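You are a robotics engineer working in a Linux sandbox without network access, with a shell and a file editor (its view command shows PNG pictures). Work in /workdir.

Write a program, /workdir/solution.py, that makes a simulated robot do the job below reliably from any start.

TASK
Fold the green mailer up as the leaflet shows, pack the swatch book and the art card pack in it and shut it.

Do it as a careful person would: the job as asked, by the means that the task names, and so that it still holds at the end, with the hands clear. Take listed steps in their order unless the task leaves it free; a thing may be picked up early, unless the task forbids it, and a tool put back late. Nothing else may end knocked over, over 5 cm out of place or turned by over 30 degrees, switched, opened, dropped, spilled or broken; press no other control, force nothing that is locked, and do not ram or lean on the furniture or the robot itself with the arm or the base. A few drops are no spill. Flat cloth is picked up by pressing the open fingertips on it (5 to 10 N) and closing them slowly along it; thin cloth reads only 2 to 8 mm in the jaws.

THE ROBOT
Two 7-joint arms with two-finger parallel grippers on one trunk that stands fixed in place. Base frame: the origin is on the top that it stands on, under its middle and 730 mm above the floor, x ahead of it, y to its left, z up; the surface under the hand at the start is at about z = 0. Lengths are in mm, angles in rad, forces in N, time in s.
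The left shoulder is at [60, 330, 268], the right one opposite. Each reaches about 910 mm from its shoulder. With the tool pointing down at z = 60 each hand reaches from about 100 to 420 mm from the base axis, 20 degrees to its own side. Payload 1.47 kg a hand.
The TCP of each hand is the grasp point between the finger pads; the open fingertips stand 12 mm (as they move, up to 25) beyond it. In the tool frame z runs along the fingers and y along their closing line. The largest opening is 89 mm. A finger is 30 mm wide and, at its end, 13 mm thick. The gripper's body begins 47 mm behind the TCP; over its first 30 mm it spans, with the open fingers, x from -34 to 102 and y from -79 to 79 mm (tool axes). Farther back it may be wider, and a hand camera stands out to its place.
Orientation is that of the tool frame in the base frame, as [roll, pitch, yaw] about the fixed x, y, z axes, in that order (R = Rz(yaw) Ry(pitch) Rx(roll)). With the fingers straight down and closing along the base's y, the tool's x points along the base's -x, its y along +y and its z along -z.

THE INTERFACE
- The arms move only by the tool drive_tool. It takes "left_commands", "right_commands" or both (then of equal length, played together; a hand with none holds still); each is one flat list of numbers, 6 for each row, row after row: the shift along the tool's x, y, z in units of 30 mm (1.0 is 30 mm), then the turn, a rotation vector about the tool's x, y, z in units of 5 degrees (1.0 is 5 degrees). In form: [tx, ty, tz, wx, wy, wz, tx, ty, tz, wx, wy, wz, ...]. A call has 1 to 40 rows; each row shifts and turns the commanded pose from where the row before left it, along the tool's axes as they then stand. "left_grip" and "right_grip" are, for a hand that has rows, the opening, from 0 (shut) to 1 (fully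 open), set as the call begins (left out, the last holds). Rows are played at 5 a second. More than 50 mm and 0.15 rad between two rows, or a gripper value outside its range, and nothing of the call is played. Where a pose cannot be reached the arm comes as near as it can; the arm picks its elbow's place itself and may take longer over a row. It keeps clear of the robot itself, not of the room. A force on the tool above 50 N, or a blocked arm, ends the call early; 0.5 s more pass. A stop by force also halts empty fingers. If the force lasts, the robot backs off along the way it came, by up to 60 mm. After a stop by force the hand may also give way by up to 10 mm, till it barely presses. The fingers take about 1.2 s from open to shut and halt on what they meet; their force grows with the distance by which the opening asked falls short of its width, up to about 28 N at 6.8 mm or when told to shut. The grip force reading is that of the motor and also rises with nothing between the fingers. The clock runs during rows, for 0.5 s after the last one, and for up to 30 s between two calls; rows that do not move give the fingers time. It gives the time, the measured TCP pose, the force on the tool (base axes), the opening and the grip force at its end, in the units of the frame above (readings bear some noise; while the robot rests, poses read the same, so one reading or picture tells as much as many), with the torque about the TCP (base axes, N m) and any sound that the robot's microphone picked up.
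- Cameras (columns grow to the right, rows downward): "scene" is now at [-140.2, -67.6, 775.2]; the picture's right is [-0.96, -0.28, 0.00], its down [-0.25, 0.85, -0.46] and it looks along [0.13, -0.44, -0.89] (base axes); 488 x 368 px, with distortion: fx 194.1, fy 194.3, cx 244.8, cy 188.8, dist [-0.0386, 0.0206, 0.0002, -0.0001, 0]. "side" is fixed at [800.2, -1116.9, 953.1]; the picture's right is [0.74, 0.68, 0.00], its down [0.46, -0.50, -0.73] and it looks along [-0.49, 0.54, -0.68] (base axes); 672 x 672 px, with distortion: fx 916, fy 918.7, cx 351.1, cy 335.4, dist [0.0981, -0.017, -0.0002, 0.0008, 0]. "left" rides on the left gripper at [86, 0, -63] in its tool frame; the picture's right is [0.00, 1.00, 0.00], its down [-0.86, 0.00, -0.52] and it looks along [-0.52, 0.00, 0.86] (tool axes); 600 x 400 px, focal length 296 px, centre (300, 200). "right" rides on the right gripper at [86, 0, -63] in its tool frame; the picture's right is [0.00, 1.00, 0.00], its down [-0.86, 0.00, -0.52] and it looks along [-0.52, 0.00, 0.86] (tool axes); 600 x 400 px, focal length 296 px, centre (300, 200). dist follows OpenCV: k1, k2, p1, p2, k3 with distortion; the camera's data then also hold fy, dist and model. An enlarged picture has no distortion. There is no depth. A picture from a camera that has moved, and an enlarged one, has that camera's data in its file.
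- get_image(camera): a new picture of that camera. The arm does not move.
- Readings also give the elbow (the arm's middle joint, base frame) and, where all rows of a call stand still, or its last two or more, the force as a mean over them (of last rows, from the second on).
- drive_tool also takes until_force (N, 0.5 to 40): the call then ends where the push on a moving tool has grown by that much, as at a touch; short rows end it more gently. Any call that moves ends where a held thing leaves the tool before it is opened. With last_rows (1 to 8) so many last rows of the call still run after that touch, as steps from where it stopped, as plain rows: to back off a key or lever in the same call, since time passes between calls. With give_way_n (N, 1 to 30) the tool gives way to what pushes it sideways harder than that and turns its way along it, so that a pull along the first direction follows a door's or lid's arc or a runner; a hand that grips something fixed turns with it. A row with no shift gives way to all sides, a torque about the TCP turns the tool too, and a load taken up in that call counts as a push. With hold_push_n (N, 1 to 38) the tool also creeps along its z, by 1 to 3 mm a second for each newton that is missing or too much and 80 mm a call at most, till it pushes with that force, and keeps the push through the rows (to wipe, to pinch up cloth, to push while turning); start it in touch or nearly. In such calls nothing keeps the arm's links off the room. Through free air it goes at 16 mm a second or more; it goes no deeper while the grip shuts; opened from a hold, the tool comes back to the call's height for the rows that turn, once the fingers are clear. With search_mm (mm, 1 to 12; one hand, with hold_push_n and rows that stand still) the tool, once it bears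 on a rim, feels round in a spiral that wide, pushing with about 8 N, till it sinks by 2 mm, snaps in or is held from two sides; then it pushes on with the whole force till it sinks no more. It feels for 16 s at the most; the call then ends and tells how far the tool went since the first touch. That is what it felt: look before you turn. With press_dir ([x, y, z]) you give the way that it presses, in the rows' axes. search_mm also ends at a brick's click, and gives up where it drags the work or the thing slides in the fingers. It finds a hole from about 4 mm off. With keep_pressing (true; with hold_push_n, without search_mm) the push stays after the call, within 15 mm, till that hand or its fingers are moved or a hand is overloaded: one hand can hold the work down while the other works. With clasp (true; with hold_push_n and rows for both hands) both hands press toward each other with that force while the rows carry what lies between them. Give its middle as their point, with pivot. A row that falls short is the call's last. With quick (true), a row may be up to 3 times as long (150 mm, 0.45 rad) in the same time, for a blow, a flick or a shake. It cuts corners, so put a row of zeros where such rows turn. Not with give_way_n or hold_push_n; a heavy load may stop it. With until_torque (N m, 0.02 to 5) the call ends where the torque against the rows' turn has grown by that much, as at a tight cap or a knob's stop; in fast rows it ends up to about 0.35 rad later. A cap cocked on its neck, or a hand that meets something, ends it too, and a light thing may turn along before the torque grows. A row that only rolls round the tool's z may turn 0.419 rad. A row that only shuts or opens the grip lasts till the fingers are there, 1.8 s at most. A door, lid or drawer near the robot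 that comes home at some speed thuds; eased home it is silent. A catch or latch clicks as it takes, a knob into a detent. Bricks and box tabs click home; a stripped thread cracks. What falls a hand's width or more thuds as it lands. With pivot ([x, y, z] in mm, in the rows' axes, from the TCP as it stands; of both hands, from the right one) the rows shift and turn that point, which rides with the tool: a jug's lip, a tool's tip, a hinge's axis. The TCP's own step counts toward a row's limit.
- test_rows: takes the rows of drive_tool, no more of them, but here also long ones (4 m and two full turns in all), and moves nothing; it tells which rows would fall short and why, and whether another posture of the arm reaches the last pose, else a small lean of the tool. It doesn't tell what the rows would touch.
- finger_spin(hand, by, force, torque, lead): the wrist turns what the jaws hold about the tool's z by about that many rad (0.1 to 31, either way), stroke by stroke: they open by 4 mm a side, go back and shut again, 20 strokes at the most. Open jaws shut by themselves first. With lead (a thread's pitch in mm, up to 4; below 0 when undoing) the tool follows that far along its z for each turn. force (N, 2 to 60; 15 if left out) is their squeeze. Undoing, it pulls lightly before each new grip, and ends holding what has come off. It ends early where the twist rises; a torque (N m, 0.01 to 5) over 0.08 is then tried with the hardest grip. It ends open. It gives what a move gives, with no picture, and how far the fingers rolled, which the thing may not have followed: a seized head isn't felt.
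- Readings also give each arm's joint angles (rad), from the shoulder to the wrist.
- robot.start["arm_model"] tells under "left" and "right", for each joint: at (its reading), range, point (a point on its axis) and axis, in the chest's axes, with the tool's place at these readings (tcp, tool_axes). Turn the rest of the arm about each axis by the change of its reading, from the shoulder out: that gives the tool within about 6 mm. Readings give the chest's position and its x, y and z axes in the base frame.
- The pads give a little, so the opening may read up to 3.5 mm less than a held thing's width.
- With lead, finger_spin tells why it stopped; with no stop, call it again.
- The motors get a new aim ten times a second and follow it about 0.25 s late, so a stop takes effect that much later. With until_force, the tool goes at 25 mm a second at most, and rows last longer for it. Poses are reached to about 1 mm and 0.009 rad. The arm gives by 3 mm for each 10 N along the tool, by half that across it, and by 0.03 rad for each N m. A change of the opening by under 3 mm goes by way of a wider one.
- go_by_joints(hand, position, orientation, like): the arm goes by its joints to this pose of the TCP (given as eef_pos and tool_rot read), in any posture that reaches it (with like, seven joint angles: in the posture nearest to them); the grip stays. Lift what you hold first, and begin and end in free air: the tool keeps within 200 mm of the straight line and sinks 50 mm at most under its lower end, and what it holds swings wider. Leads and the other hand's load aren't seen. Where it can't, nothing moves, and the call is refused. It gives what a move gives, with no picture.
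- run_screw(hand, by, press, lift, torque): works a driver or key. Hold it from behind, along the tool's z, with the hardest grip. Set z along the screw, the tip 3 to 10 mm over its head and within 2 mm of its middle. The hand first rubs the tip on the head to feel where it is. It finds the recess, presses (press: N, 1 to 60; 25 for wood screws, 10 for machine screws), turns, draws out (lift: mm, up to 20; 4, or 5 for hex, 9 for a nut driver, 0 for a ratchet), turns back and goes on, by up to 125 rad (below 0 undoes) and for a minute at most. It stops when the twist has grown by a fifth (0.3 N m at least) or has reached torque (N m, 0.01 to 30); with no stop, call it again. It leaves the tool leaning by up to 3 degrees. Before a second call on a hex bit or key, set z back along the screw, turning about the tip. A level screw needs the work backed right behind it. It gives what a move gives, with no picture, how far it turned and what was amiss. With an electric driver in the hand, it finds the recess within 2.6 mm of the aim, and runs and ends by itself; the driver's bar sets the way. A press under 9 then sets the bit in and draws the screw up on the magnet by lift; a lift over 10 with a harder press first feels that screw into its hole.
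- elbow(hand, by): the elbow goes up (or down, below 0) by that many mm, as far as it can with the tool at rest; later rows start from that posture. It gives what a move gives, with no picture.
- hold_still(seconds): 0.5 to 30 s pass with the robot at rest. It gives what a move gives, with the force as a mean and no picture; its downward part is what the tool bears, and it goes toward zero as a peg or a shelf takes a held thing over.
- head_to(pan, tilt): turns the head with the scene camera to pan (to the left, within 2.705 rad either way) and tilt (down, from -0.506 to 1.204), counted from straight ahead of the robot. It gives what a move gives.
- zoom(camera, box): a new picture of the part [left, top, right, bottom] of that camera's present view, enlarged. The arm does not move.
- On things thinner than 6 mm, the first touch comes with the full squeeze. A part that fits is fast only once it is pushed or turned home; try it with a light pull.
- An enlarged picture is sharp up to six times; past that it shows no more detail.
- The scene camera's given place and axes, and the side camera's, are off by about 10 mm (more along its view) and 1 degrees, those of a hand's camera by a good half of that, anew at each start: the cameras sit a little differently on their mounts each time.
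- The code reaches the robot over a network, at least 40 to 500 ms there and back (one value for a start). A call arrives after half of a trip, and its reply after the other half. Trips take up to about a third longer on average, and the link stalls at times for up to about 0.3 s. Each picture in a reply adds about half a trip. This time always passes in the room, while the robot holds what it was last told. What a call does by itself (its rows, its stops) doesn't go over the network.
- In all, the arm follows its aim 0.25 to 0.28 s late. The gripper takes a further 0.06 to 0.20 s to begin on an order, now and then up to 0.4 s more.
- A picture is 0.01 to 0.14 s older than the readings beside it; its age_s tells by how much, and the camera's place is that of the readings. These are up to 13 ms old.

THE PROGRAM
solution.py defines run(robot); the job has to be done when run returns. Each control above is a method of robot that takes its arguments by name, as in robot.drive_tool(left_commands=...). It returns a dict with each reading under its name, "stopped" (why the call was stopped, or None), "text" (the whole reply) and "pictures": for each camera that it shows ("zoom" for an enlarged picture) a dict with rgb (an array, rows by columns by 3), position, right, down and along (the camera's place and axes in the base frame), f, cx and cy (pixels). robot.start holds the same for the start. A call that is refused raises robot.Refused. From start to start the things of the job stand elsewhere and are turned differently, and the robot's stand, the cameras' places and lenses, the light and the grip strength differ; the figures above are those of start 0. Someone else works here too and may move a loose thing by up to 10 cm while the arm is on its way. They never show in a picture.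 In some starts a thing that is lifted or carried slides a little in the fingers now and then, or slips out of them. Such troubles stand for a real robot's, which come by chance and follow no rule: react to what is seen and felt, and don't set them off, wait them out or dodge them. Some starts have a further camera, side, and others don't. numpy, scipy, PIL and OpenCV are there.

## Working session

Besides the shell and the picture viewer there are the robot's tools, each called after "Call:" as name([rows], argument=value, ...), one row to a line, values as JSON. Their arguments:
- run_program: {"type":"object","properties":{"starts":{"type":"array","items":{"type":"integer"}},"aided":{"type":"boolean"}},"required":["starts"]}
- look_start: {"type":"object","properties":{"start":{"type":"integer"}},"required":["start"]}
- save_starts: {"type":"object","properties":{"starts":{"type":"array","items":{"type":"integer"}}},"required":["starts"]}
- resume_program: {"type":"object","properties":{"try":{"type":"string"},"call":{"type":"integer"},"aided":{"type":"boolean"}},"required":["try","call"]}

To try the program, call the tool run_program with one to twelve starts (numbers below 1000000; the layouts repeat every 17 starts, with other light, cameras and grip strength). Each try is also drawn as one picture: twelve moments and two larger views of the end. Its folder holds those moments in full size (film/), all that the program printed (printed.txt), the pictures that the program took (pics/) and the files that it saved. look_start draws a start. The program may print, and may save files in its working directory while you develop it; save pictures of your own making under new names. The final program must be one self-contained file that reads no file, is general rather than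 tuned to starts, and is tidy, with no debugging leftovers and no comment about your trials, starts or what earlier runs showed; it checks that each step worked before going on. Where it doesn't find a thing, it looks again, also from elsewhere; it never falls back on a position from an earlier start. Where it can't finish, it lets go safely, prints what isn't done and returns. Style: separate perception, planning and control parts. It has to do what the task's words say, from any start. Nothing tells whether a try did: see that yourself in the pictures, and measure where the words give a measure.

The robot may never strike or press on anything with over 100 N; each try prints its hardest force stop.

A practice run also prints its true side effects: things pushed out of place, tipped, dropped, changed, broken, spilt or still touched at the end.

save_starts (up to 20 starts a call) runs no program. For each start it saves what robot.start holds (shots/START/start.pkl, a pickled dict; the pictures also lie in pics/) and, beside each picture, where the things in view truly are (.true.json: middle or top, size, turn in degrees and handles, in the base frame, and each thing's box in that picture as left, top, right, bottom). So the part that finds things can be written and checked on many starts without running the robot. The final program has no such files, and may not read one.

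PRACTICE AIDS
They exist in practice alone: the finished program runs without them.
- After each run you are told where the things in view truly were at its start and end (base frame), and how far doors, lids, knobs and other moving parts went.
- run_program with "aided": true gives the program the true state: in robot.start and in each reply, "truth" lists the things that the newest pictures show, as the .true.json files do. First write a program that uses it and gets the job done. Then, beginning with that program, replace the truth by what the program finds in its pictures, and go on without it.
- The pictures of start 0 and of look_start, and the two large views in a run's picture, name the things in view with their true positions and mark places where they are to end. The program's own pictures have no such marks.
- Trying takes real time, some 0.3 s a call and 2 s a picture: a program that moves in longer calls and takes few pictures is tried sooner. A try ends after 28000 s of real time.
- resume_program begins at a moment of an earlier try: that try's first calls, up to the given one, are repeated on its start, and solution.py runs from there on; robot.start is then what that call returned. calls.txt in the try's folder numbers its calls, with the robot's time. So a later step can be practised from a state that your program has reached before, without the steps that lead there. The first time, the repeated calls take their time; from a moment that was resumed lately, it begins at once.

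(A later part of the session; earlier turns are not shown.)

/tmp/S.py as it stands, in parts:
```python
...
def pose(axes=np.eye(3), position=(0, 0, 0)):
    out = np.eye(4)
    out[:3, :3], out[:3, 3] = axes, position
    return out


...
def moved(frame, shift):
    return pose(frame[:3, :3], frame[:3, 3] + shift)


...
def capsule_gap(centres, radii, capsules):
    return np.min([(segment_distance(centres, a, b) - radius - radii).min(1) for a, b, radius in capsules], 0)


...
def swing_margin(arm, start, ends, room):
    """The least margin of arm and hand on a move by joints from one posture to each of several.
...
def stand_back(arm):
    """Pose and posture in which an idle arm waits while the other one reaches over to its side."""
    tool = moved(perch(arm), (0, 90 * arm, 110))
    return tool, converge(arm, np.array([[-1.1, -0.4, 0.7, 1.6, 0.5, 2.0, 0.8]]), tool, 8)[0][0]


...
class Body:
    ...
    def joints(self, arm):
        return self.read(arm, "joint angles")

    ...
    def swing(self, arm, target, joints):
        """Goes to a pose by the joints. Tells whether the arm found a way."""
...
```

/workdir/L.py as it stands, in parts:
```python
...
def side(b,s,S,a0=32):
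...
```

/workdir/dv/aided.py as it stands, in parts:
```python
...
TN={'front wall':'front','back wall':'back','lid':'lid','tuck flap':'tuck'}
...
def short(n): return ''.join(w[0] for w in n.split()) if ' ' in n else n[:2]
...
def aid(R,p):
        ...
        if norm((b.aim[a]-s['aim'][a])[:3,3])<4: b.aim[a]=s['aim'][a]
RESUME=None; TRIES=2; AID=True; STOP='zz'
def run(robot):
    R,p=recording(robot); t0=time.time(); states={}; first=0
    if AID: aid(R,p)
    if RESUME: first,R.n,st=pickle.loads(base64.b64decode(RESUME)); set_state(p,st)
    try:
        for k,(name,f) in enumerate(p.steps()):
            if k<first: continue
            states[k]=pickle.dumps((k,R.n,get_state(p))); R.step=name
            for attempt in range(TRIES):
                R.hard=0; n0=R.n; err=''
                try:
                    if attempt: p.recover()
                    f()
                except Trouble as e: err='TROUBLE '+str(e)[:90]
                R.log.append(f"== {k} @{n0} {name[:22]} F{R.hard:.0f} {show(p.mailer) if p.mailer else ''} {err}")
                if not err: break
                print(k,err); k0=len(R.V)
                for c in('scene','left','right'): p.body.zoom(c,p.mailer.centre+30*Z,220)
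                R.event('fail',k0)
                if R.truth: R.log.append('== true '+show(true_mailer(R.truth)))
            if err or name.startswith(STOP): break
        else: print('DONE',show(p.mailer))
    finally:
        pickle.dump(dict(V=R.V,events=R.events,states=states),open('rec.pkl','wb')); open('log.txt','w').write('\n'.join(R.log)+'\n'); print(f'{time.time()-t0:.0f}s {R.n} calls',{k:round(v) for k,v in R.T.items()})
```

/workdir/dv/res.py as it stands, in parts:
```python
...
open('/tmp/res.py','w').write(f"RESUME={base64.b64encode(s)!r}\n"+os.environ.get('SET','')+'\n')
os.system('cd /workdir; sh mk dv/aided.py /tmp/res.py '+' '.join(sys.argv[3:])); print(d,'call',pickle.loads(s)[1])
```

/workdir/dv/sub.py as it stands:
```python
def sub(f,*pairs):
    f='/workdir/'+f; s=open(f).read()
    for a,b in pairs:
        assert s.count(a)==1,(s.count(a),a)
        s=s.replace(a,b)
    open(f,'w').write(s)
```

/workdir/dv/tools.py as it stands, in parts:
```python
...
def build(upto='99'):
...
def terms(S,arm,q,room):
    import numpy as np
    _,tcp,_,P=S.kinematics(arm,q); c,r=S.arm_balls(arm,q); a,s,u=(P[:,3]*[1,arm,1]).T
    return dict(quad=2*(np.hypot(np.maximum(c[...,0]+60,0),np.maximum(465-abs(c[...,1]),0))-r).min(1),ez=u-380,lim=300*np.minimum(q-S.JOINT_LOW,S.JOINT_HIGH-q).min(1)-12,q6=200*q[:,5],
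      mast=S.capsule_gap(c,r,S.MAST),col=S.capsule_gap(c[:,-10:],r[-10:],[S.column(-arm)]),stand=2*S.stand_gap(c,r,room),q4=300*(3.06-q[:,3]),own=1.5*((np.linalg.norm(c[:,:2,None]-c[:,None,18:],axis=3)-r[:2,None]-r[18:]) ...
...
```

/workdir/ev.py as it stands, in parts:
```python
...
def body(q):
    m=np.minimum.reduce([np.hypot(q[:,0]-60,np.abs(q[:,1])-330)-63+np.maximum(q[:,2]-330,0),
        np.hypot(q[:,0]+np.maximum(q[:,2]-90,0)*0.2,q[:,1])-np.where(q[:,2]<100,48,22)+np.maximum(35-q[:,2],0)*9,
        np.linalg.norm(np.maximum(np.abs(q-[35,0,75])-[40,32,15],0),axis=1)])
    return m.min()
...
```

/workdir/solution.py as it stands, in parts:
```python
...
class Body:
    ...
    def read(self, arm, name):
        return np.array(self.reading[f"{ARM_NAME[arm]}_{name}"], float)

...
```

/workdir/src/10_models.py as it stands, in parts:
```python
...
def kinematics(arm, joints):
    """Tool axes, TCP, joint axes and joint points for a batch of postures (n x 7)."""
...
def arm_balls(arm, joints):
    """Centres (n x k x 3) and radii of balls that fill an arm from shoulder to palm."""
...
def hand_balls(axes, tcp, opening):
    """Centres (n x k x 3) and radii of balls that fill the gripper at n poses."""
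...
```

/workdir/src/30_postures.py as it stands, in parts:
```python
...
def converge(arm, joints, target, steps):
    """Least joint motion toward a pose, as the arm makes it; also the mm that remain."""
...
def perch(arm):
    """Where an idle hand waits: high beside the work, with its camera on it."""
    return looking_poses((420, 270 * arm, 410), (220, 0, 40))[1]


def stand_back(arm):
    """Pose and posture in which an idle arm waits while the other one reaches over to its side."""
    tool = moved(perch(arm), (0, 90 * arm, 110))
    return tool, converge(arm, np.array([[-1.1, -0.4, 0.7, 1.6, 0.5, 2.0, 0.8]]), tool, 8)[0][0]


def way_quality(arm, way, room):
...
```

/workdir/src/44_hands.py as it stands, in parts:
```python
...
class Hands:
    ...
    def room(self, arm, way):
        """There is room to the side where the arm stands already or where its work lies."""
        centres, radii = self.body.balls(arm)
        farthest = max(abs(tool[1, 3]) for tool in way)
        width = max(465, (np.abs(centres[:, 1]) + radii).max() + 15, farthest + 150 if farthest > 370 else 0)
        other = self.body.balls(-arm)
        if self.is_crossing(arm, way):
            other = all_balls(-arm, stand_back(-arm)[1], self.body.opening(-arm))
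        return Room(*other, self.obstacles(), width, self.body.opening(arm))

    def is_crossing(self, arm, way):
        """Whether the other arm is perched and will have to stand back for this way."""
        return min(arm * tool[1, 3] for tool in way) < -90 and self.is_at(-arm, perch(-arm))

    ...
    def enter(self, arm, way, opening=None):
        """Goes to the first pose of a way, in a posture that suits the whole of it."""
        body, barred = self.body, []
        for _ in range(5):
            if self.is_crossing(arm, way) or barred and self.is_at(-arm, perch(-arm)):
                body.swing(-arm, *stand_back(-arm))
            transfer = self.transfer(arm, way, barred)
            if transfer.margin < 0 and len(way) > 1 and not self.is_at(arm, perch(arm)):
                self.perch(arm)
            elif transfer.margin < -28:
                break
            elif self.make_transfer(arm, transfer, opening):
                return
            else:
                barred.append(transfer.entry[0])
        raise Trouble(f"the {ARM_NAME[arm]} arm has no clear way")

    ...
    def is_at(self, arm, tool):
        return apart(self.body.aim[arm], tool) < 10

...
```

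```bash
cd /workdir; export OMP_NUM_THREADS=1 OPENBLAS_NUM_THREADS=1; cat > /tmp/a.py <<'E'
import sys; sys.path.insert(0,'/workdir/dv')
from tools import *
import numpy as np
S=build('59'); rng=np.random.default_rng(0)
caps=[]
for x,y in((20,-120),(100,-140),(180,-190),(280,-160)):
    caps+=[(np.array([x,y,90.]),np.array([x,y,220.]),105),(np.array([x,y,220.]),np.array([x,y,400.]),60),(np.array([x,y+60,420.]),np.array([90,250,550.]),100)]
q0=np.array([0.07,-0.39,0.1,2.,0.35,1.69,1.11])
def ev(q):
    c,r=S.arm_balls(-1,q); ax,tcp=S.kinematics(-1,q)[:2]; hc,hr=S.hand_balls(ax,tcp,60)
    g=np.minimum(S.capsule_gap(c,r,caps),S.capsule_gap(hc,hr,caps))
    return g,S.swing_margin(-1,q0,q,S.BARE_ROOM)
print(ev(q0[None]),ev(S.stand_back(-1)[1][None]))
for c1 in(-1.4,0.5,0.9,1.3):
    mu=np.array([c1,0,-c1*0.9,1.9,0.3,1.7,1.1]); sd=np.array([.1,.2,.3,.2,.3,.2,.3])
    for it in range(12):
        q=mu+sd*rng.normal(size=(150,7)); q[:,0]=c1; g,m=ev(q); sc=np.minimum(g,m+25)+0.01*g-2*np.abs(q-q0)[:,3:].sum(1); k=np.argsort(-sc)[:15]; mu=q[k].mean(0); sd=q[k].std(0)*1.2+0.01
    print(mu,ev(mu[None]),S.kinematics(-1,mu[None])[1])
E
python3 /tmp/a.py
```

```text
(array([-44.27]), array([43.58])) (array([-51.18]), array([59.34]))
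[-1.4  -0.14  1.36  2.    0.35  1.69  1.11] (array([-33.4]), array([34.49])) [[ 402.28 -257.39  249.64]]
[ 0.5   0.02 -0.52  2.    0.35  1.7   1.11] (array([-24.98]), array([17.73])) [[ 398.83 -247.56  247.17]]
[ 0.9   0.06 -0.94  2.    0.35  1.69  1.11] (array([-5.69]), array([0.6])) [[ 401.34 -258.43  237.24]]
[ 1.3   0.14 -1.21  1.85  0.34  1.67  1.1 ] (array([21.55]), array([-1.31])) [[ 439.06 -208.09  267.51]]
```

```bash
cd /workdir; export OMP_NUM_THREADS=1 OPENBLAS_NUM_THREADS=1; sed -i 's/^for c1 in.*/for c1 in(1.0,1.2,1.4,1.6):/; s/sc=np.minimum(g,m+25)+0.01\*g-2/sc=np.minimum(g,25)+3*np.minimum(m-22,0)+np.minimum(S.kinematics(-1,q)[1][:,2]-330,0)+0.01*g-2/; s/range(12)/range(22)/' /tmp/a.py; python3 /tmp/a.py
```

```text
(array([-44.27]), array([43.58])) (array([-51.18]), array([59.34]))
[ 1.    0.14 -0.54  1.58  0.36  1.67  1.11] (array([0.65]), array([23.56])) [[428.15 -43.04 340.63]]
[ 1.2   0.17 -0.58  1.54  0.35  1.51  1.1 ] (array([14.37]), array([23.66])) [[419.11  39.9  345.26]]
[ 1.4   0.17 -0.6   1.43  0.34  1.35  1.1 ] (array([28.82]), array([23.27])) [[387.39 138.47 408.48]]
[ 1.6   0.16 -0.56  0.84  0.32  1.5   1.09] (array([40.82]), array([23.01])) [[231.92 190.41 665.29]]
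```

```bash
cd /workdir; export OMP_NUM_THREADS=1 OPENBLAS_NUM_THREADS=1; cat > /tmp/e.py <<'E'
import sys; sys.path.insert(0,'/workdir/dv')
from sub import sub
sub('src/30_postures.py',('''    tool = moved(perch(arm), (0, 90 * arm, 110))
    return tool, converge(arm, np.array([[-1.1, -0.4, 0.7, 1.6, 0.5, 2.0, 0.8]]), tool, 8)[0][0]
''','''    joints = np.array([1.25, 0.17, -0.66, 1.15, 0.35, 1.75, 1.1])
    axes, tcp = kinematics(arm, joints[None])[:2]
    return pose(axes[0], tcp[0]), joints
'''))
E
python3 /tmp/e.py; sed -i '/^for c1/,$d' /tmp/a.py; echo 'print(S.stand_back(-1), S.swing_margin(-1,S.stand_back(-1)[1],q0[None],S.BARE_ROOM))' >> /tmp/a.py; python3 /tmp/a.py; time STOP=raise LIM=0 EX=-15 python3 dv/dry.py 0 7 9 15 4 3 2>&1 | cut -c1-250
```

```text
(array([-44.27]), array([43.58])) (array([17.94]), array([21.]))
(array([[  0.91,  -0.41,  -0.06, 407.2 ],
       [ -0.39,  -0.89,   0.25,  40.83],
       [ -0.15,  -0.2 ,  -0.97, 489.52],
       [  0.  ,   0.  ,   0.  ,   1.  ]]), array([ 1.25,  0.17, -0.66,  1.15,  0.35,  1.75,  1.1 ])) [21.]
7 put the things aside -1 -18
  from [255. 290. 141.] to [ 359. -188.  381.] [-0.2  0.3 -0.9] x [ 0.6 -0.8 -0.3]
  own 144 {} 2 hand {} swing -168
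  own 144 {} 3 hand {} swing -168
  own 94 {} 5 hand {} swing -183
9 put the things aside -1 -18
  from [255. 290. 141.] to [ 359. -188.  381.] [-0.2  0.3 -0.9] x [ 0.6 -0.8 -0.3]
  own 144 {} 2 hand {} swing -169
  own 144 {} 3 hand {} swing -169
  own 94 {} 5 hand {} swing -179
4 put the things aside -1 -46
  from [255. 290. 141.] to [ 359. -188.  381.] [-0.2  0.3 -0.9] x [ 0.6 -0.8 -0.3]
  own 144 {} 2 hand {} swing -181
  own 144 {} 3 hand {} swing -181
  own 94 {} 5 hand {} swing -117
 0 put the things aside     wide=-1r[376,-168,400] plan=-1 
 0 bring the blank before t wide=-168r[293,-552,39] 
 0 side 1 calls 105
 7 put the things aside     wide=-5r[355,-185,354] plan=-18 
 7 bring the blank before t wide=-4r[349,-164,361] 
 7 side 1 calls 71
 9 put the things aside     wide=-5r[355,-185,354] plan=-18 
 9 raise the front wall     leaf=-3l[355,23,28] 
 9 side 1 calls 53
15 put the things aside     wide=-1l[376,168,400] 
15 bring the blank before t leaf=-2l[318,146,24] wide=-140l[279,492,97] 
15 side -1 calls 96
 4 put the things aside     plan=-46 TROUBLE the right arm has no clear way
 4 side 1 calls 14
 3 put the things aside     mast=-7l[93,-54,93] 
 3 side 1 calls 58
real	3m7.344s
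user	5m20.759s
sys	0m42.446s
```

```bash
cd /workdir; export OMP_NUM_THREADS=1 OPENBLAS_NUM_THREADS=1; sed -i '$d' /tmp/a.py; cat >> /tmp/a.py <<'E'
for q in([1.3,0.17,-1.25,1.3,0.35,2.2,1.1],[1.3,0.17,-1.15,1.3,0.35,2.2,1.1],[1.3,0.2,-1.2,1.2,0.35,2.3,1.1],[1.3,0.17,-1.15,1.2,0.2,2.3,1.1]):
    q=np.array([q]); mid=q.copy(); mid[0,0]=0.3; mid[0,2]=-0.05;  mid[0,1]=0.1
    print(q,S.kinematics(-1,q)[1],ev(q),S.swing_margin(-1,q0,mid,S.BARE_ROOM),S.swing_margin(-1,mid[0],q,S.BARE_ROOM),{k:round(v[0]) for k,v in terms(S,-1,q,S.BARE_ROOM).items() if v[0]<40}); c,r=S.arm_balls(-1,q); k=(abs(c[0,:,1])+r).argmax(); print(k,c[0,k], (c[0,:,0]+r).max())
E
python3 /tmp/a.py
```

```text
(array([-44.27]), array([43.58])) (array([17.94]), array([21.]))
[[ 1.3   0.17 -1.25  1.3   0.35  2.2   1.1 ]] [[ 406.85 -196.66  448.96]] (array([18.97]), array([-0.33])) [41.67] [47.78] {}
9 [ 129.39 -348.83  565.21] 557.296439358641
[[ 1.3   0.17 -1.15  1.3   0.35  2.2   1.1 ]] [[ 394.99 -163.84  444.08]] (array([12.]), array([3.76])) [41.67] [55.87] {}
9 [ 135.79 -343.01  563.96] 551.3759380488585
[[ 1.3   0.2  -1.2   1.2   0.35  2.3   1.1 ]] [[ 385.42 -174.5   469.79]] (array([10.35]), array([4.4])) [41.67] [73.68] {}
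9 [ 135.04 -337.43  564.34] 541.0706458203342
[[ 1.3   0.17 -1.15  1.2   0.2   2.3   1.1 ]] [[ 385.91 -199.09  470.76]] (array([17.82]), array([3.76])) [41.67] [71.45] {}
9 [ 135.79 -343.01  563.96] 535.8300414382538
```

```bash
cd /workdir; export OMP_NUM_THREADS=1 OPENBLAS_NUM_THREADS=1; cat > /tmp/e.py <<'E'
import sys; sys.path.insert(0,'/workdir/dv')
from sub import sub
sub('src/30_postures.py',('''    """Pose and posture in which an idle arm waits while the other one reaches over to its side."""
    joints = np.array([1.25, 0.17, -0.66, 1.15, 0.35, 1.75, 1.1])
    axes, tcp = kinematics(arm, joints[None])[:2]
    return pose(axes[0], tcp[0]), joints
''','''    """Two poses and postures by which an idle arm turns its shoulder away, for the other to reach over."""
    joints = np.array([[0.3, 0.1, -0.2, 1.3, 0.3, 2.2, 1.1], [1.3, 0.17, -1.32, 1.3, 0.3, 2.2, 1.1]])
    axes, tcp = kinematics(arm, joints)[:2]
    return list(zip(map(pose, axes, tcp), joints))
'''))
sub('src/44_hands.py',("stand_back(-arm)[1], self","stand_back(-arm)[-1][1], self"),
('''        for _ in range(5):
            if self.is_crossing(arm, way) or barred and self.is_at(-arm, perch(-arm)):
                body.swing(-arm, *stand_back(-arm))
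''','''        if self.is_at(arm, stand_back(arm)[-1][0]):
            body.swing(arm, *stand_back(arm)[0])
        for _ in range(5):
            if self.is_crossing(arm, way) or barred and self.is_at(-arm, perch(-arm)):
                for stage in stand_back(-arm):
                    body.swing(-arm, *stage)
'''))
E
python3 /tmp/e.py; time STOP=raise LIM=0 EX=-15 python3 dv/dry.py 0 7 9 15 4 3 2>&1 | cut -c1-250
```

```text
 0 bring the blank before t leaf=-4l[340,-137,24] wide=-169r[293,-552,130] 
 0 raise the front wall     plan=-1 wide=-4r[188,-49,140] 
 0 side 1 calls 102
 7 put the things aside     wide=-1r[322,-118,303] 
 7 side 1 calls 70
 9 raise the front wall     leaf=-3l[355,23,28] 
 9 side 1 calls 54
15 bring the blank before t leaf=-5l[326,166,24] wide=-140l[279,492,97] 
15 side -1 calls 112
 4 bring the blank before t leaf=-4l[344,-43,24] 
 4 side 1 calls 201
 3 put the things aside     mast=-7l[93,-54,93] 
 3 side 1 calls 58
real	1m50.643s
user	3m21.409s
sys	0m16.702s
```

```bash
cd /workdir; python3 - <<'E'
import sys; sys.path.insert(0,'/workdir/dv')
from sub import sub
sub('dv/aided.py',("    if AID: aid(R,p)\n","""    if AID: aid(R,p)
    play=p.hands.play
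    def traced(arm,strokes):
        for k,s in enumerate(strokes):
            play(arm,[s])
            if any(t in R.step for t in TRACE) and (k%2==1 or k<4):
                R.fresh={}
                for c in('scene','left','right'): R.get_image(camera=c)
                R.log.append('   true '+' '.join(f"{short(TN[n])}{t['now']:.0f}" for n,t in R.fresh.items() if n in TN and abs(t['now'])>2))
    p.hands.play=traced
"""),("RESUME=None;","TRACE=('roll',); RESUME=None;"))
E
sh mk dv/aided.py; python3 -c "import ast;ast.parse(open('solution.py').read())"
```

```text
(no output)
```

Call:
run_program(starts=[6,5,0,7,15], aided=true)

```text
start 6: the program ran to its end; ended at 900 s after 504 calls; force stops 0; side effects: none; picture: runs/076_start6/film.png
truly, at the start (base frame, mm): green mailer middle [265.0, -9.0, 2.0], turned 92.0 degrees; swatch book middle [246.0, -392.0, 9.0], turned 88.0 degrees; green mailer inside top [261.0, -9.0, 3.0], turned 92.0 degrees; art card pack middle [262.0, 266.0, 9.0], turned 38.0 degrees; green mailer right front ear middle [344.0, 104.0, 2.0], turned to -0.0 degrees (shut 90.0, open 0.0); green mailer front wall middle [349.0, -5.0, 2.0], turned to -0.0 degrees (shut 90.0, open 0.0); green mailer right outer wall middle [260.0, 110.0, 2.0], turned to -0.0 degrees (shut 90.0, open 0.0); green mailer right wall top middle [259.0, 144.0, 2.0], turned to 0.0 degrees (shut 90.0, open 0.0); green mailer right inner wall middle [257.0, 177.0, 2.0], turned to 0.0 degrees (shut 90.0, open 0.0); green mailer left front ear middle [353.0, -114.0, 2.0], turned to -0.0 degrees (shut 90.0, open 0.0); green mailer left inner wall middle [273.0, -195.0, 2.0], turned to 0.0 degrees (shut 90.0, open 0.0); green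 mailer right back ear middle [178.0, 96.0, 2.0], turned to 0.0 degrees (shut 90.0, open 0.0); green mailer left wall top middle [272.0, -161.0, 2.0], turned to 0.0 degrees (shut 90.0, open 0.0); green mailer back wall middle [181.0, -12.0, 2.0], turned to -0.0 degrees (shut 90.0, open 0.0); green mailer left outer wall middle [271.0, -128.0, 2.0], turned to -0.0 degrees (shut 90.0, open 0.0); green mailer left back ear middle [187.0, -121.0, 2.0], turned to 0.0 degrees (shut 90.0, open 0.0)
truly, at the end (base frame, mm): green mailer middle [245.0, 76.0, 2.0], turned 90.0 degrees; swatch book middle [243.0, 114.0, 12.0], turned 180.0 degrees; green mailer inside top [241.0, 76.0, 3.0], turned 90.0 degrees; art card pack middle [240.0, 41.0, 12.0], turned 180.0 degrees; green mailer right wall top middle [245.0, 161.0, 62.0], turned to 91.8 degrees (shut 90.0, open 0.0); green mailer lid middle [245.0, 76.0, 60.0], turned to 91.2 degrees (shut 90.0, open 0.0); green mailer right front ear middle [277.0, 161.0, 32.0], turned to 89.4 degrees (shut 90.0, open 0.0); green mailer right lid wing middle [244.0, 153.0, 38.0], turned to 89.0 degrees (shut 90.0, open 0.0); green mailer right outer wall middle [245.0, 164.0, 32.0], turned to 89.5 degrees (shut 90.0, open 0.0); green mailer right inner wall middle [245.0, 157.0, 32.0], turned to 87.5 degrees (shut 90.0, open 0.0); green mailer front wall middle [301.0, 75.0, 32.0], turned to 87.0 degrees (shut 90.0, open 0.0); green mailer tuck flap middle [296.0, 75.0, 31.0], turned to 88.3 degrees (shut 90.0, open 0.0); green mailer right back ear middle [215.0, 161.0, 30.0], turned to 89.5 degrees (shut 90.0, open 0.0); green mailer left wall top middle [245.0, -10.0, 63.0], turned to 90.3 degrees (shut 90.0, open 0.0); green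 mailer left front ear middle [277.0, -10.0, 32.0], turned to 89.4 degrees (shut 90.0, open 0.0); green mailer back wall middle [192.0, 76.0, 32.0], turned to 91.3 degrees (shut 90.0, open 0.0)
truly, parts that move: green mailer right front ear turns from 90 (shut) to 0 (open) degrees: -0 at the start, -2.7 to 169.8 on the way, 89.4 at the end; green mailer front wall turns from 90 (shut) to 0 (open) degrees: -0 at the start, -0 to 136.2 on the way, 87 at the end; green mailer right outer wall turns from 90 (shut) to 0 (open) degrees: -0 at the start, -0 to 90.4 on the way, 89.5 at the end; green mailer right wall top turns from 90 (shut) to 0 (open) degrees: 0 at the start, -0.6 to 94.4 on the way, 91.8 at the end; green mailer right inner wall turns from 90 (shut) to 0 (open) degrees: 0 at the start, 0 to 108.9 on the way, 87.5 at the end; green mailer left front ear turns from 90 (shut) to 0 (open) degrees: -0 at the start, -2.7 to 171.1 on the way, 89.4 at the end; green mailer left inner wall turns from 90 (shut) to 0 (open) degrees: 0 at the start, 0 to 106.5 on the way, 89 at the end; green mailer right back ear turns from 90 (shut) to 0 (open) degrees: 0 at the start, -40.8 to 170.8 on the way, 89.5 at the end
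DONE (245,76,90) fr87 ba91 li91 tu88 bel90 fel89 wl89 ol90 tl92 il88 ber90 fer89 wr91 or90 tr90 ir89
1609s 504 calls {'go_by_joints': 301, 'head_to': 4, 'get_image': 120, 'zoom': 116, 'drive_tool': 935, 'hold_still': 8}

start 5: the program ran to its end; ended at 1305 s after 665 calls; force stops 1, the hardest at 50 N; side effects: none; picture: runs/076_start5/film.png
truly, at the start (base frame, mm): green mailer middle [178.0, 62.0, 2.0], turned 126.0 degrees; swatch book middle [309.0, 343.0, 9.0], turned -54.0 degrees; green mailer inside top [175.0, 59.0, 3.0], turned 126.0 degrees; art card pack middle [288.0, -306.0, 9.0], turned -143.0 degrees; mailer leaflet middle [491.0, 12.0, 133.0], turned -97.0 degrees; green mailer left inner wall middle [287.0, -89.0, 2.0], turned to 0.0 degrees (shut 90.0, open 0.0); green mailer left front ear middle [309.0, 22.0, 2.0], turned to -0.0 degrees (shut 90.0, open 0.0); green mailer left wall top middle [268.0, -62.0, 2.0], turned to 0.0 degrees (shut 90.0, open 0.0); green mailer left outer wall middle [248.0, -35.0, 2.0], turned to -0.0 degrees (shut 90.0, open 0.0); green mailer front wall middle [246.0, 111.0, 2.0], turned to 0.0 degrees (shut 90.0, open 0.0); green mailer right front ear middle [181.0, 198.0, 2.0], turned to -0.0 degrees (shut 90.0, open 0.0); green mailer left back ear middle [175.0, -75.0, 2.0], turned to 0.0 degrees (shut 90.0, open 0.0); green mailer right outer wall middle [108.0, 158.0, 2.0], turned to -0.0 degrees (shut 90.0, open 0.0); green mailer right wall top middle [88.0, 185.0, 2.0], turned to 0.0 degrees (shut 90.0, open 0.0); green mailer right inner wall middle [69.0, 212.0, 2.0], turned to 0.0 degrees (shut 90.0, open 0.0); green mailer left lid wing middle [100.0, -117.0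, 2.0], turned to 0.0 degrees (shut 90.0, open 0.0)
truly, at the end (base frame, mm): green mailer middle [247.0, 73.0, 2.0], turned 90.0 degrees; swatch book middle [242.0, 111.0, 12.0], turned 179.0 degrees; green mailer inside top [243.0, 73.0, 3.0], turned 90.0 degrees; art card pack middle [243.0, 40.0, 12.0], turned 179.0 degrees; green mailer right wall top middle [247.0, 159.0, 62.0], turned to 93.3 degrees (shut 90.0, open 0.0); green mailer lid middle [247.0, 73.0, 62.0], turned to 89.8 degrees (shut 90.0, open 0.0); green mailer right front ear middle [279.0, 158.0, 32.0], turned to 89.4 degrees (shut 90.0, open 0.0); green mailer right lid wing middle [247.0, 151.0, 39.0], turned to 89.0 degrees (shut 90.0, open 0.0); green mailer right outer wall middle [247.0, 162.0, 32.0], turned to 89.6 degrees (shut 90.0, open 0.0); green mailer right inner wall middle [247.0, 155.0, 32.0], turned to 86.0 degrees (shut 90.0, open 0.0); green mailer tuck flap middle [299.0, 73.0, 34.0], turned to 89.6 degrees (shut 90.0, open 0.0); green mailer front wall middle [303.0, 73.0, 32.0], turned to 86.7 degrees (shut 90.0, open 0.0); mailer leaflet middle [504.0, 13.0, 133.0], turned -94.0 degrees; green mailer right back ear middle [217.0, 158.0, 30.0], turned to 89.5 degrees (shut 90.0, open 0.0); green mailer left wall top middle [247.0, -12.0, 62.0], turned to 92.4 degrees (shut 90.0, open 0.0); green mailer left front ear middle [279.0, -12.0, 32.0], turned to 89.4 degrees (shut 90.0, open 0.0)
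truly, parts that move: green mailer left inner wall turns from 90 (shut) to 0 (open) degrees: 0 at the start, -0.1 to 107 on the way, 86.9 at the end; green mailer left front ear turns from 90 (shut) to 0 (open) degrees: -0 at the start, -4.1 to 169.7 on the way, 89.4 at the end; green mailer left wall top turns from 90 (shut) to 0 (open) degrees: 0 at the start, -0.3 to 99.3 on the way, 92.4 at the end; green mailer left outer wall turns from 90 (shut) to 0 (open) degrees: -0 at the start, -1.9 to 90.4 on the way, 89.6 at the end; green mailer front wall turns from 90 (shut) to 0 (open) degrees: 0 at the start, 0 to 137.4 on the way, 86.7 at the end; green mailer right front ear turns from 90 (shut) to 0 (open) degrees: -0 at the start, -4.1 to 171.1 on the way, 89.4 at the end; green mailer left back ear turns from 90 (shut) to 0 (open) degrees: 0 at the start, -46.7 to 162.5 on the way, 89.5 at the end; green mailer right outer wall turns from 90 (shut) to 0 (open) degrees: -0 at the start, -0 to 90.4 on the way, 89.6 at the end
2 TROUBLE stopped in row 2 (left hand): the force on the tool passed its limit at 50 N (the readings
DONE (247,73,90) fr87 ba90 li90 tu90 bel90 fel89 wl89 ol90 tl93 il86 ber90 fer89 wr91 or90 tr92 ir87
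2233s 665 calls {'go_by_joints': 422, 'head_to': 4, 'get_image': 173, 'zoom': 219, 'drive_tool': 1235, 'hold_still': 9}

start 0: the program ran to its end; ended at 92 s after 52 calls; force stops 0; side effects: none; picture: runs/076_start0/film.png
truly, at the start (base frame, mm): green mailer middle [239.0, -383.0, 2.0], turned 114.0 degrees; swatch book middle [101.0, -643.0, 9.0], turned -60.0 degrees; green mailer inside top [235.0, -384.0, 3.0], turned 114.0 degrees; art card pack middle [17.0, -121.0, 9.0], turned 112.0 degrees; green mailer left lid wing middle [125.0, -541.0, 2.0], turned to 0.0 degrees (shut 90.0, open 0.0); green mailer tuck flap middle [13.0, -482.0, 2.0], turned to -0.0 degrees (shut 90.0, open 0.0); green mailer left back ear middle [207.0, -516.0, 2.0], turned to 0.0 degrees (shut 90.0, open 0.0); green mailer lid middle [86.0, -450.0, 2.0], turned to -0.0 degrees (shut 90.0, open 0.0); green mailer right front ear middle [271.0, -250.0, 2.0], turned to -0.0 degrees (shut 90.0, open 0.0); green mailer left inner wall middle [314.0, -553.0, 2.0], turned to 0.0 degrees (shut 90.0, open 0.0); green mailer left wall top middle [301.0, -523.0, 2.0], turned to 0.0 degrees (shut 90.0, open 0.0); green mailer left outer wall middle [287.0, -492.0, 2.0], turned to -0.0 degrees (shut 90.0, open 0.0); green mailer back wall middle [161.0, -417.0, 2.0], turned to -0.0 degrees (shut 90.0, open 0.0); green mailer front wall middle [316.0, -349.0, 2.0], turned to 0.0 degrees (shut 90.0, open 0.0); mailer leaflet middle [-201.0, -443.0, 133.0], turned 88.0 degrees; green mailer right inner wall middle [164.0, -213.0, 2.0], turned to 0.0 degrees (shut 90.0, open 0.0)
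truly, at the end (base frame, mm): green mailer middle [239.0, -383.0, 2.0], turned 114.0 degrees; swatch book middle [101.0, -643.0, 9.0], turned -60.0 degrees; green mailer inside top [235.0, -384.0, 3.0], turned 114.0 degrees; art card pack middle [253.0, 61.0, 9.0], turned 156.0 degrees; green mailer right inner wall middle [164.0, -213.0, 2.0], turned to 0.0 degrees (shut 90.0, open 0.0); green mailer right front ear middle [271.0, -250.0, 2.0], turned to -0.0 degrees (shut 90.0, open 0.0); green mailer right wall top middle [177.0, -243.0, 2.0], turned to 0.0 degrees (shut 90.0, open 0.0); green mailer right outer wall middle [191.0, -274.0, 2.0], turned to -0.0 degrees (shut 90.0, open 0.0)
truly, parts that move: green mailer left lid wing turns from 90 (shut) to 0 (open) degrees: 0 at the start, 0 to 0 on the way, 0 at the end; green mailer tuck flap turns from 90 (shut) to 0 (open) degrees: -0 at the start, -0 to -0 on the way, -0 at the end; green mailer left back ear turns from 90 (shut) to 0 (open) degrees: 0 at the start, 0 to 0 on the way, 0 at the end; green mailer lid turns from 90 (shut) to 0 (open) degrees: -0 at the start, -0 to -0 on the way, -0 at the end; green mailer right front ear turns from 90 (shut) to 0 (open) degrees: -0 at the start, -0 to -0 on the way, -0 at the end; green mailer left inner wall turns from 90 (shut) to 0 (open) degrees: 0 at the start, 0 to 0 on the way, 0 at the end; green mailer left wall top turns from 90 (shut) to 0 (open) degrees: 0 at the start, 0 to 0 on the way, 0 at the end; green mailer left outer wall turns from 90 (shut) to 0 (open) degrees: -0 at the start, -0 to -0 on the way, -0 at the end
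1 TROUBLE stopped in row 23 (left hand): the held thing left the tool; the commanded pose is now the
1 TROUBLE stopped in row 15 (right hand): the held thing left the tool; the commanded pose is now th
111s 52 calls {'go_by_joints': 30, 'drive_tool': 29, 'head_to': 5, 'get_image': 13, 'zoom': 12}

start 7: the program ran to its end; ended at 343 s after 201 calls; force stops 0; side effects: none; picture: runs/076_start7/film.png
truly, at the start (base frame, mm): green mailer middle [214.0, -49.0, 2.0], turned 119.0 degrees; swatch book middle [284.0, -487.0, 9.0], turned -60.0 degrees; green mailer inside top [211.0, -51.0, 3.0], turned 119.0 degrees; art card pack middle [18.0, 129.0, 9.0], turned 39.0 degrees; pan tray leaflet middle [-206.0, -840.0, 393.0], turned -90.0 degrees; green mailer left front ear middle [340.0, -103.0, 2.0], turned to -0.0 degrees (shut 90.0, open 0.0); green mailer front wall middle [287.0, -8.0, 2.0], turned to 0.0 degrees (shut 90.0, open 0.0); green mailer left outer wall middle [272.0, -153.0, 2.0], turned to -0.0 degrees (shut 90.0, open 0.0); green mailer left wall top middle [289.0, -182.0, 2.0], turned to 0.0 degrees (shut 90.0, open 0.0); green mailer left inner wall middle [305.0, -211.0, 2.0], turned to 0.0 degrees (shut 90.0, open 0.0); green mailer right front ear middle [233.0, 86.0, 2.0], turned to -0.0 degrees (shut 90.0, open 0.0)
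truly, at the end (base frame, mm): green mailer middle [259.0, -123.0, 2.0], turned 91.0 degrees; swatch book middle [284.0, -487.0, 9.0], turned -60.0 degrees; green mailer inside top [255.0, -123.0, 3.0], turned 91.0 degrees; art card pack middle [254.0, 292.0, 9.0], turned 0.0 degrees; green mailer tuck flap middle [180.0, -124.0, 193.0], turned to 1.1 degrees (shut 90.0, open 0.0); green mailer left lid wing middle [192.0, -223.0, 114.0], turned to 0.3 degrees (shut 90.0, open 0.0); green mailer lid middle [190.0, -124.0, 114.0], turned to 0.9 degrees (shut 90.0, open 0.0); green mailer right lid wing middle [188.0, -25.0, 114.0], turned to 0.5 degrees (shut 90.0, open 0.0); green mailer left front ear middle [326.0, -230.0, 29.0], turned to -1.2 degrees (shut 90.0, open 0.0); green mailer front wall middle [323.0, -122.0, 30.0], turned to 68.8 degrees (shut 90.0, open 0.0); green mailer back wall middle [200.0, -124.0, 32.0], turned to 82.0 degrees (shut 90.0, open 0.0); green mailer left back ear middle [196.0, -232.0, 29.0], turned to -15.7 degrees (shut 90.0, open 0.0); green mailer right front ear middle [322.0, -13.0, 29.0], turned to -1.2 degrees (shut 90.0, open 0.0); green mailer left outer wall middle [261.0, -242.0, 2.0], turned to 0.1 degrees (shut 90.0, open 0.0); green mailer left wall top middle [261.0, -276.0, 2.0], turned to -0.6 degrees (shut 90.0, open 0.0); green mailer left inner wall middle [262.0, -309.0, 2.0], turned to 0.5 degrees (shut 90.0, open 0.0)
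truly, parts that move: green mailer left front ear turns from 90 (shut) to 0 (open) degrees: -0 at the start, -4.1 to -0 on the way, -1.2 at the end; green mailer front wall turns from 90 (shut) to 0 (open) degrees: 0 at the start, 0 to 137.2 on the way, 68.8 at the end; green mailer left outer wall turns from 90 (shut) to 0 (open) degrees: -0 at the start, -0.1 to 0.4 on the way, 0.1 at the end; green mailer left wall top turns from 90 (shut) to 0 (open) degrees: 0 at the start, -0.6 to 0.1 on the way, -0.6 at the end; green mailer left inner wall turns from 90 (shut) to 0 (open) degrees: 0 at the start, 0 to 0.7 on the way, 0.5 at the end; green mailer right front ear turns from 90 (shut) to 0 (open) degrees: -0 at the start, -4.1 to -0 on the way, -1.2 at the end; green mailer right outer wall turns from 90 (shut) to 0 (open) degrees: -0 at the start, -0 to 0.2 on the way, 0 at the end; green mailer right wall top turns from 90 (shut) to 0 (open) degrees: 0 at the start, 0 to 0.5 on the way, 0.3 at the end
6 TROUBLE the right arm has no clear way
6 TROUBLE the right arm has no clear way
496s 201 calls {'go_by_joints': 117, 'drive_tool': 266, 'head_to': 4, 'get_image': 11, 'zoom': 43}

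start 15: the program ran to its end; ended at 686 s after 327 calls; force stops 0; side effects: none; picture: runs/076_start15/film.png
truly, at the start (base frame, mm): green mailer middle [228.0, 437.0, 2.0], turned 77.0 degrees; swatch book middle [38.0, 677.0, 9.0], turned -161.0 degrees; green mailer inside top [224.0, 438.0, 3.0], turned 77.0 degrees; art card pack middle [88.0, 101.0, 9.0], turned 91.0 degrees; green mailer right lid wing middle [88.0, 572.0, 2.0], turned to 0.0 degrees (shut 90.0, open 0.0); green mailer right back ear middle [172.0, 562.0, 2.0], turned to 0.0 degrees (shut 90.0, open 0.0); green mailer left front ear middle [284.0, 312.0, 2.0], turned to -0.0 degrees (shut 90.0, open 0.0); green mailer right inner wall middle [271.0, 618.0, 2.0], turned to 0.0 degrees (shut 90.0, open 0.0); green mailer right wall top middle [263.0, 586.0, 2.0], turned to 0.0 degrees (shut 90.0, open 0.0); green mailer tuck flap middle [-12.0, 494.0, 2.0], turned to -0.0 degrees (shut 90.0, open 0.0); green mailer lid middle [65.0, 475.0, 2.0], turned to -0.0 degrees (shut 90.0, open 0.0); green mailer right outer wall middle [256.0, 553.0, 2.0], turned to -0.0 degrees (shut 90.0, open 0.0); green mailer left inner wall middle [185.0, 256.0, 2.0], turned to 0.0 degrees (shut 90.0, open 0.0); green mailer left wall top middle [193.0, 288.0, 2.0], turned to 0.0 degrees (shut 90.0, open 0.0); green mailer back wall middle [146.0, 456.0, 2.0], turned to -0.0 degrees (shut 90.0, open 0.0)
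truly, at the end (base frame, mm): green mailer middle [259.0, 121.0, 2.0], turned 90.0 degrees; swatch book middle [38.0, 677.0, 9.0], turned -161.0 degrees; green mailer inside top [255.0, 121.0, 3.0], turned 90.0 degrees; art card pack middle [256.0, -290.0, 9.0], turned 0.0 degrees; green mailer tuck flap middle [196.0, 121.0, 194.0], turned to 1.0 degrees (shut 90.0, open 0.0); green mailer right lid wing middle [200.0, 221.0, 115.0], turned to 0.1 degrees (shut 90.0, open 0.0); green mailer lid middle [199.0, 121.0, 115.0], turned to 0.9 degrees (shut 90.0, open 0.0); green mailer left lid wing middle [198.0, 22.0, 115.0], turned to 0.8 degrees (shut 90.0, open 0.0); green mailer right front ear middle [324.0, 229.0, 29.0], turned to -1.1 degrees (shut 90.0, open 0.0); green mailer front wall middle [323.0, 120.0, 30.0], turned to 70.0 degrees (shut 90.0, open 0.0); green mailer back wall middle [203.0, 121.0, 32.0], turned to 86.4 degrees (shut 90.0, open 0.0); green mailer right back ear middle [194.0, 228.0, 30.0], turned to -24.6 degrees (shut 90.0, open 0.0); green mailer left front ear middle [323.0, 12.0, 29.0], turned to -1.1 degrees (shut 90.0, open 0.0); green mailer right outer wall middle [260.0, 240.0, 2.0], turned to 0.0 degrees (shut 90.0, open 0.0); green mailer right wall top middle [260.0, 274.0, 2.0], turned to -0.4 degrees (shut 90.0, open 0.0); green mailer right inner wall middle [261.0, 307.0, 2.0], turned to 0.3 degrees (shut 90.0, open 0.0)
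truly, parts that move: green mailer right lid wing turns from 90 (shut) to 0 (open) degrees: 0 at the start, 0 to 0.2 on the way, 0.1 at the end; green mailer right back ear turns from 90 (shut) to 0 (open) degrees: 0 at the start, -45.6 to 0.2 on the way, -24.6 at the end; green mailer left front ear turns from 90 (shut) to 0 (open) degrees: -0 at the start, -5 to -0 on the way, -1.1 at the end; green mailer right inner wall turns from 90 (shut) to 0 (open) degrees: 0 at the start, 0 to 0.7 on the way, 0.3 at the end; green mailer right wall top turns from 90 (shut) to 0 (open) degrees: 0 at the start, -0.6 to 0.2 on the way, -0.4 at the end; green mailer tuck flap turns from 90 (shut) to 0 (open) degrees: -0 at the start, -0 to 1.1 on the way, 1 at the end; green mailer lid turns from 90 (shut) to 0 (open) degrees: -0 at the start, -0.1 to 1.4 on the way, 0.9 at the end; green mailer right outer wall turns from 90 (shut) to 0 (open) degrees: -0 at the start, -0 to 0.2 on the way, 0 at the end
6 TROUBLE the left arm has no clear way
6 TROUBLE the left arm has no clear way
944s 327 calls {'go_by_joints': 226, 'drive_tool': 461, 'head_to': 7, 'get_image': 17, 'zoom': 111}
```

```bash
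cd /workdir; cp -r src /workdir/src_076; sh lg 076 170; grep -B1 "   true" runs/076_start6/log.txt | grep true | head -24; ls -la runs/076*/rec.pkl
```

```text
runs/076_start0
0 @0 find the mailer and th F2 (239,-383,114)  
1 @14 put the things aside F1 (239,-383,114)  TROUBLE stopped in row 23 (left hand): the held thing left the tool; the commanded pose is now the
true (239,-383,114) 
1 @28 put the things aside F1 (239,-383,114)  TROUBLE stopped in row 15 (right hand): the held thing left the tool; the commanded pose is now th
true (239,-383,114) 
runs/076_start15
0 @0 find the mailer and th F1 (228,437,77)  
1 @14 put the things aside F1 (228,437,77)  
2 @31 bring the blank before F7 (219,3,75)  
3 @232 raise the front wall F32 (217,4,74) fr72 
4 @258 crease the back wall F20 (264,121,90) fr43 ba31 
5 @284 stand the long walls u F28 (259,121,90) fr70 ba86 bel-25 
6 @318 fold the right ears in F0 (259,121,90) fr70 ba86 bel-25 TROUBLE the left arm has no clear way
true (263,121,91) fr70 ba86 bel-25
6 @321 fold the right ears in F0 (259,121,90) fr70 ba86 bel-25 TROUBLE the left arm has no clear way
true (263,121,91) fr70 ba86 bel-25
runs/076_start5
0 @0 find the mailer and th F1 (178,62,126)  
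1 @13 put the things aside F2 (178,62,126)  
2 @46 bring the blank before F8 (195,36,124)  TROUBLE stopped in row 2 (left hand): the force on the tool passed its limit at 50 N (the readings
true (196,35,124) 
2 @178 bring the blank before F7 (225,-0,106)  
3 @236 raise the front wall F31 (223,-1,107) fr72 
4 @261 crease the back wall F20 (263,120,90) fr43 ba31 
5 @287 stand the long walls u F28 (255,120,88) fr70 ba87 bel-25 
6 @321 fold the right ears in F3 (224,-25,128) fr88 ba78 bel-23 ber85 fer90 
7 @343 raise the right side f F2 (215,28,105) fr88 ba78 bel-21 ber85 fer89 or37 
8 @357 roll the right side in F30 (215,28,105) fr88 ba86 bel-21 ber90 fer89 or90 tr93 ir86 
9 @420 fold the left ears in F10 (225,26,52) fr87 ba85 bel91 fel90 ber89 fer89 or90 tr93 ir87 
10 @449 raise the left side fl F3 (214,-28,75) fr88 ba85 bel91 fel90 ol42 ber89 fer90 or90 tr93 ir87 
11 @463 roll the left side in F34 (214,-28,75) fr88 ba86 bel89 fel90 ol90 tl94 il86 ber89 fer89 or90 tr93 ir87 
12 @516 pack the swatch book F2 (236,2,90) fr84 ba86 bel89 fel89 ol90 tl94 il86 ber89 fer89 or90 tr93 ir87 
13 @545 pack the art card pack F1 (236,1,90) fr84 ba86 bel89 fel90 ol90 tl94 il86 ber89 fer89 or90 tr93 ir87 
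14 @563 fold the tuck flap F7 (222,30,125) fr87 ba85 tu63 bel89 fel89 ol90 tl94 il86 ber89 fer89 or90 tr93 ir87 
15 @582 fold the right wing F9 (222,31,125) fr87 ba90 tu63 bel90 fel90 ol90 tl93 il86 ber89 fer89 wr91 or90 tr92 ir87 
16 @596 fold the left wing F3 (223,-29,55) fr87 ba91 tu52 bel90 fel90 wl91 ol90 tl93 il86 ber90 fer89 wr91 or90 tr92 ir87 
17 @624 shut the lid F7 (246,72,90) fr87 ba90 li85 tu94 bel90 fel90 wl89 ol90 tl93 il86 ber90 fer89 wr91 or90 tr92 ir87 
18 @649 press the lid home F30 (247,73,90) fr87 ba90 li90 tu90 bel90 fel89 wl89 ol90 tl93 il86 ber90 fer89 wr91 or90 tr92 ir87 
runs/076_start6
0 @0 find the mailer and th F1 (265,-9,92)  
1 @13 put the things aside F1 (265,-9,92)  
2 @30 bring the blank before F6 (224,3,92)  
3 @76 raise the front wall F30 (222,4,94) fr70 
4 @100 crease the back wall F19 (262,119,90) fr42 ba31 
5 @126 stand the long walls u F30 (254,120,88) fr69 ba85 li5 bel-20 
6 @160 fold the right ears in F3 (226,-27,128) fr88 ba76 li5 bel-19 ber82 fer90 
7 @182 raise the right side f F6 (214,29,105) fr88 ba76 li5 bel-18 ber82 fer89 or38 
8 @196 roll the right side in F30 (214,30,105) fr88 ba84 li6 bel-18 ber90 fer89 or90 tr91 ir88 
9 @259 fold the left ears in F9 (224,25,52) fr86 ba84 li5 bel88 fel88 ber89 fer89 or90 tr91 ir89 
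10 @288 raise the left side fl F2 (214,-29,75) fr87 ba84 li5 bel88 fel88 ol40 ber89 fer89 or90 tr91 ir89 
11 @302 roll the left side in F29 (215,-29,75) fr88 ba85 li5 bel90 fel89 ol90 tl92 il87 ber89 fer89 or90 tr91 ir89 
12 @355 pack the swatch book F2 (236,2,90) fr84 ba85 li5 bel90 fel89 ol90 tl92 il87 ber89 fer89 or90 tr91 ir89 
13 @380 pack the art card pack F1 (236,0,90) fr84 ba85 li5 bel90 fel89 ol90 tl92 il87 ber89 fer89 or90 tr91 ir89 
14 @402 fold the tuck flap F8 (221,30,125) fr87 ba84 tu63 bel89 fel89 ol90 tl92 il87 ber89 fer89 or90 tr90 ir89 
15 @421 fold the right wing F4 (221,30,125) fr87 ba90 tu63 bel90 fel89 ol90 tl92 il87 ber89 fer89 wr91 or90 tr90 ir89 
16 @435 fold the left wing F4 (222,-29,55) fr87 ba91 tu52 bel90 fel89 wl91 ol90 tl92 il88 ber90 fer89 wr91 or90 tr90 ir89 
17 @463 shut the lid F6 (244,73,90) fr87 ba90 li85 tu94 bel90 fel89 wl89 ol90 tl92 il88 ber90 fer89 wr91 or90 tr90 ir89 
18 @488 press the lid home F30 (245,76,90) fr87 ba91 li91 tu88 bel90 fel89 wl89 ol90 tl92 il88 ber90 fer89 wr91 or90 tr90 ir89 
runs/076_start7
0 @0 find the mailer and th F2 (214,-49,119)  
1 @14 put the things aside F1 (214,-49,119)  
2 @32 bring the blank before F8 (223,4,104)  
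3 @108 raise the front wall F30 (221,3,104) fr70 
4 @134 crease the back wall F18 (264,-122,90) fr44 ba30 
5 @160 stand the long walls u F30 (259,-123,91) fr69 ba82 ber-16 
6 @192 fold the left ears in F0 (259,-123,91) fr69 ba82 ber-16 TROUBLE the right arm has no clear way
true (264,-123,89) ber-16 fr69 ba82
6 @195 fold the left ears in F0 (259,-123,91) fr69 ba82 ber-16 TROUBLE the right arm has no clear way
true (264,-123,89) ber-16 fr69 ba82
   true fr88 ba76 li5 bel-18 ber82 fer89
   true wr4 fr88 ba92 ber88 li6 bel-18
   true fr88 ba85 ber83 li6 bel-18
   true fr88 ba85 bel-18 fer89 li6
   true ir4 fr88 tr5 or87 fer89 ber89 li6 ba83
   true ir4 fr88 tr4 or87 fer89 ber89 ba83 bel-18
   true tr89 ir34 or90 fer90 ber90 fr88 ba84 li6
   true ir69 or89 tr93 fer90 ber89 fr88 ba84 li6
   true ir106 or90 tr74 fer90 ber90 fr88 ba84 li6
   true ir103 or90 tr76 fer90 ber90 fr88 ba84 li6
   true tr76 fr88 fer90 ir103 or90 ber90 li6 ba84
   true fer89 fr87 ir89 tr91 or90 ber89 ol40 ba84 fel88
   true il4 fer89 fr87 tl4 ir89 tr91 or90 ol88 ber89 fel89 bel89
   true il4 fer89 fr87 tl4 ir89 tr91 or90 ber89 ol82 fel88 bel88
   true fer89 il3 fr87 ir89 tr91 or90 tl4 ber89 ol87 fel89 bel89
   true tl93 il28 ol90 fel90 fer89 fr87 bel90 ir89 tr91 or90 ber89
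   true il67 ol89 tl94 fel89 bel89 fer89 fr87 ir89 tr91 or90 ber89
   true il109 ol90 tl71 fel90 bel90 fer89 fr88 ir89 tr91 or90 ber89
   true il104 ol90 fel90 tl75 bel90 fer89 fr88 ir89 tr91 or90 ber89
   true fer89 fr88 tl76 ir89 tr91 or90 fel90 il103 ol90 ber89 bel90
-rw-r--r-- 1 agent agent  5908409 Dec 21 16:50 runs/076_start0/rec.pkl
-rw-r--r-- 1 agent agent 22200579 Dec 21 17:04 runs/076_start15/rec.pkl
-rw-r--r-- 1 agent agent 41487482 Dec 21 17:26 runs/076_start5/rec.pkl
-rw-r--r-- 1 agent agent 28304285 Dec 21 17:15 runs/076_start6/rec.pkl
-rw-r--r-- 1 agent agent 15163789 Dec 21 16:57 runs/076_start7/rec.pkl
```

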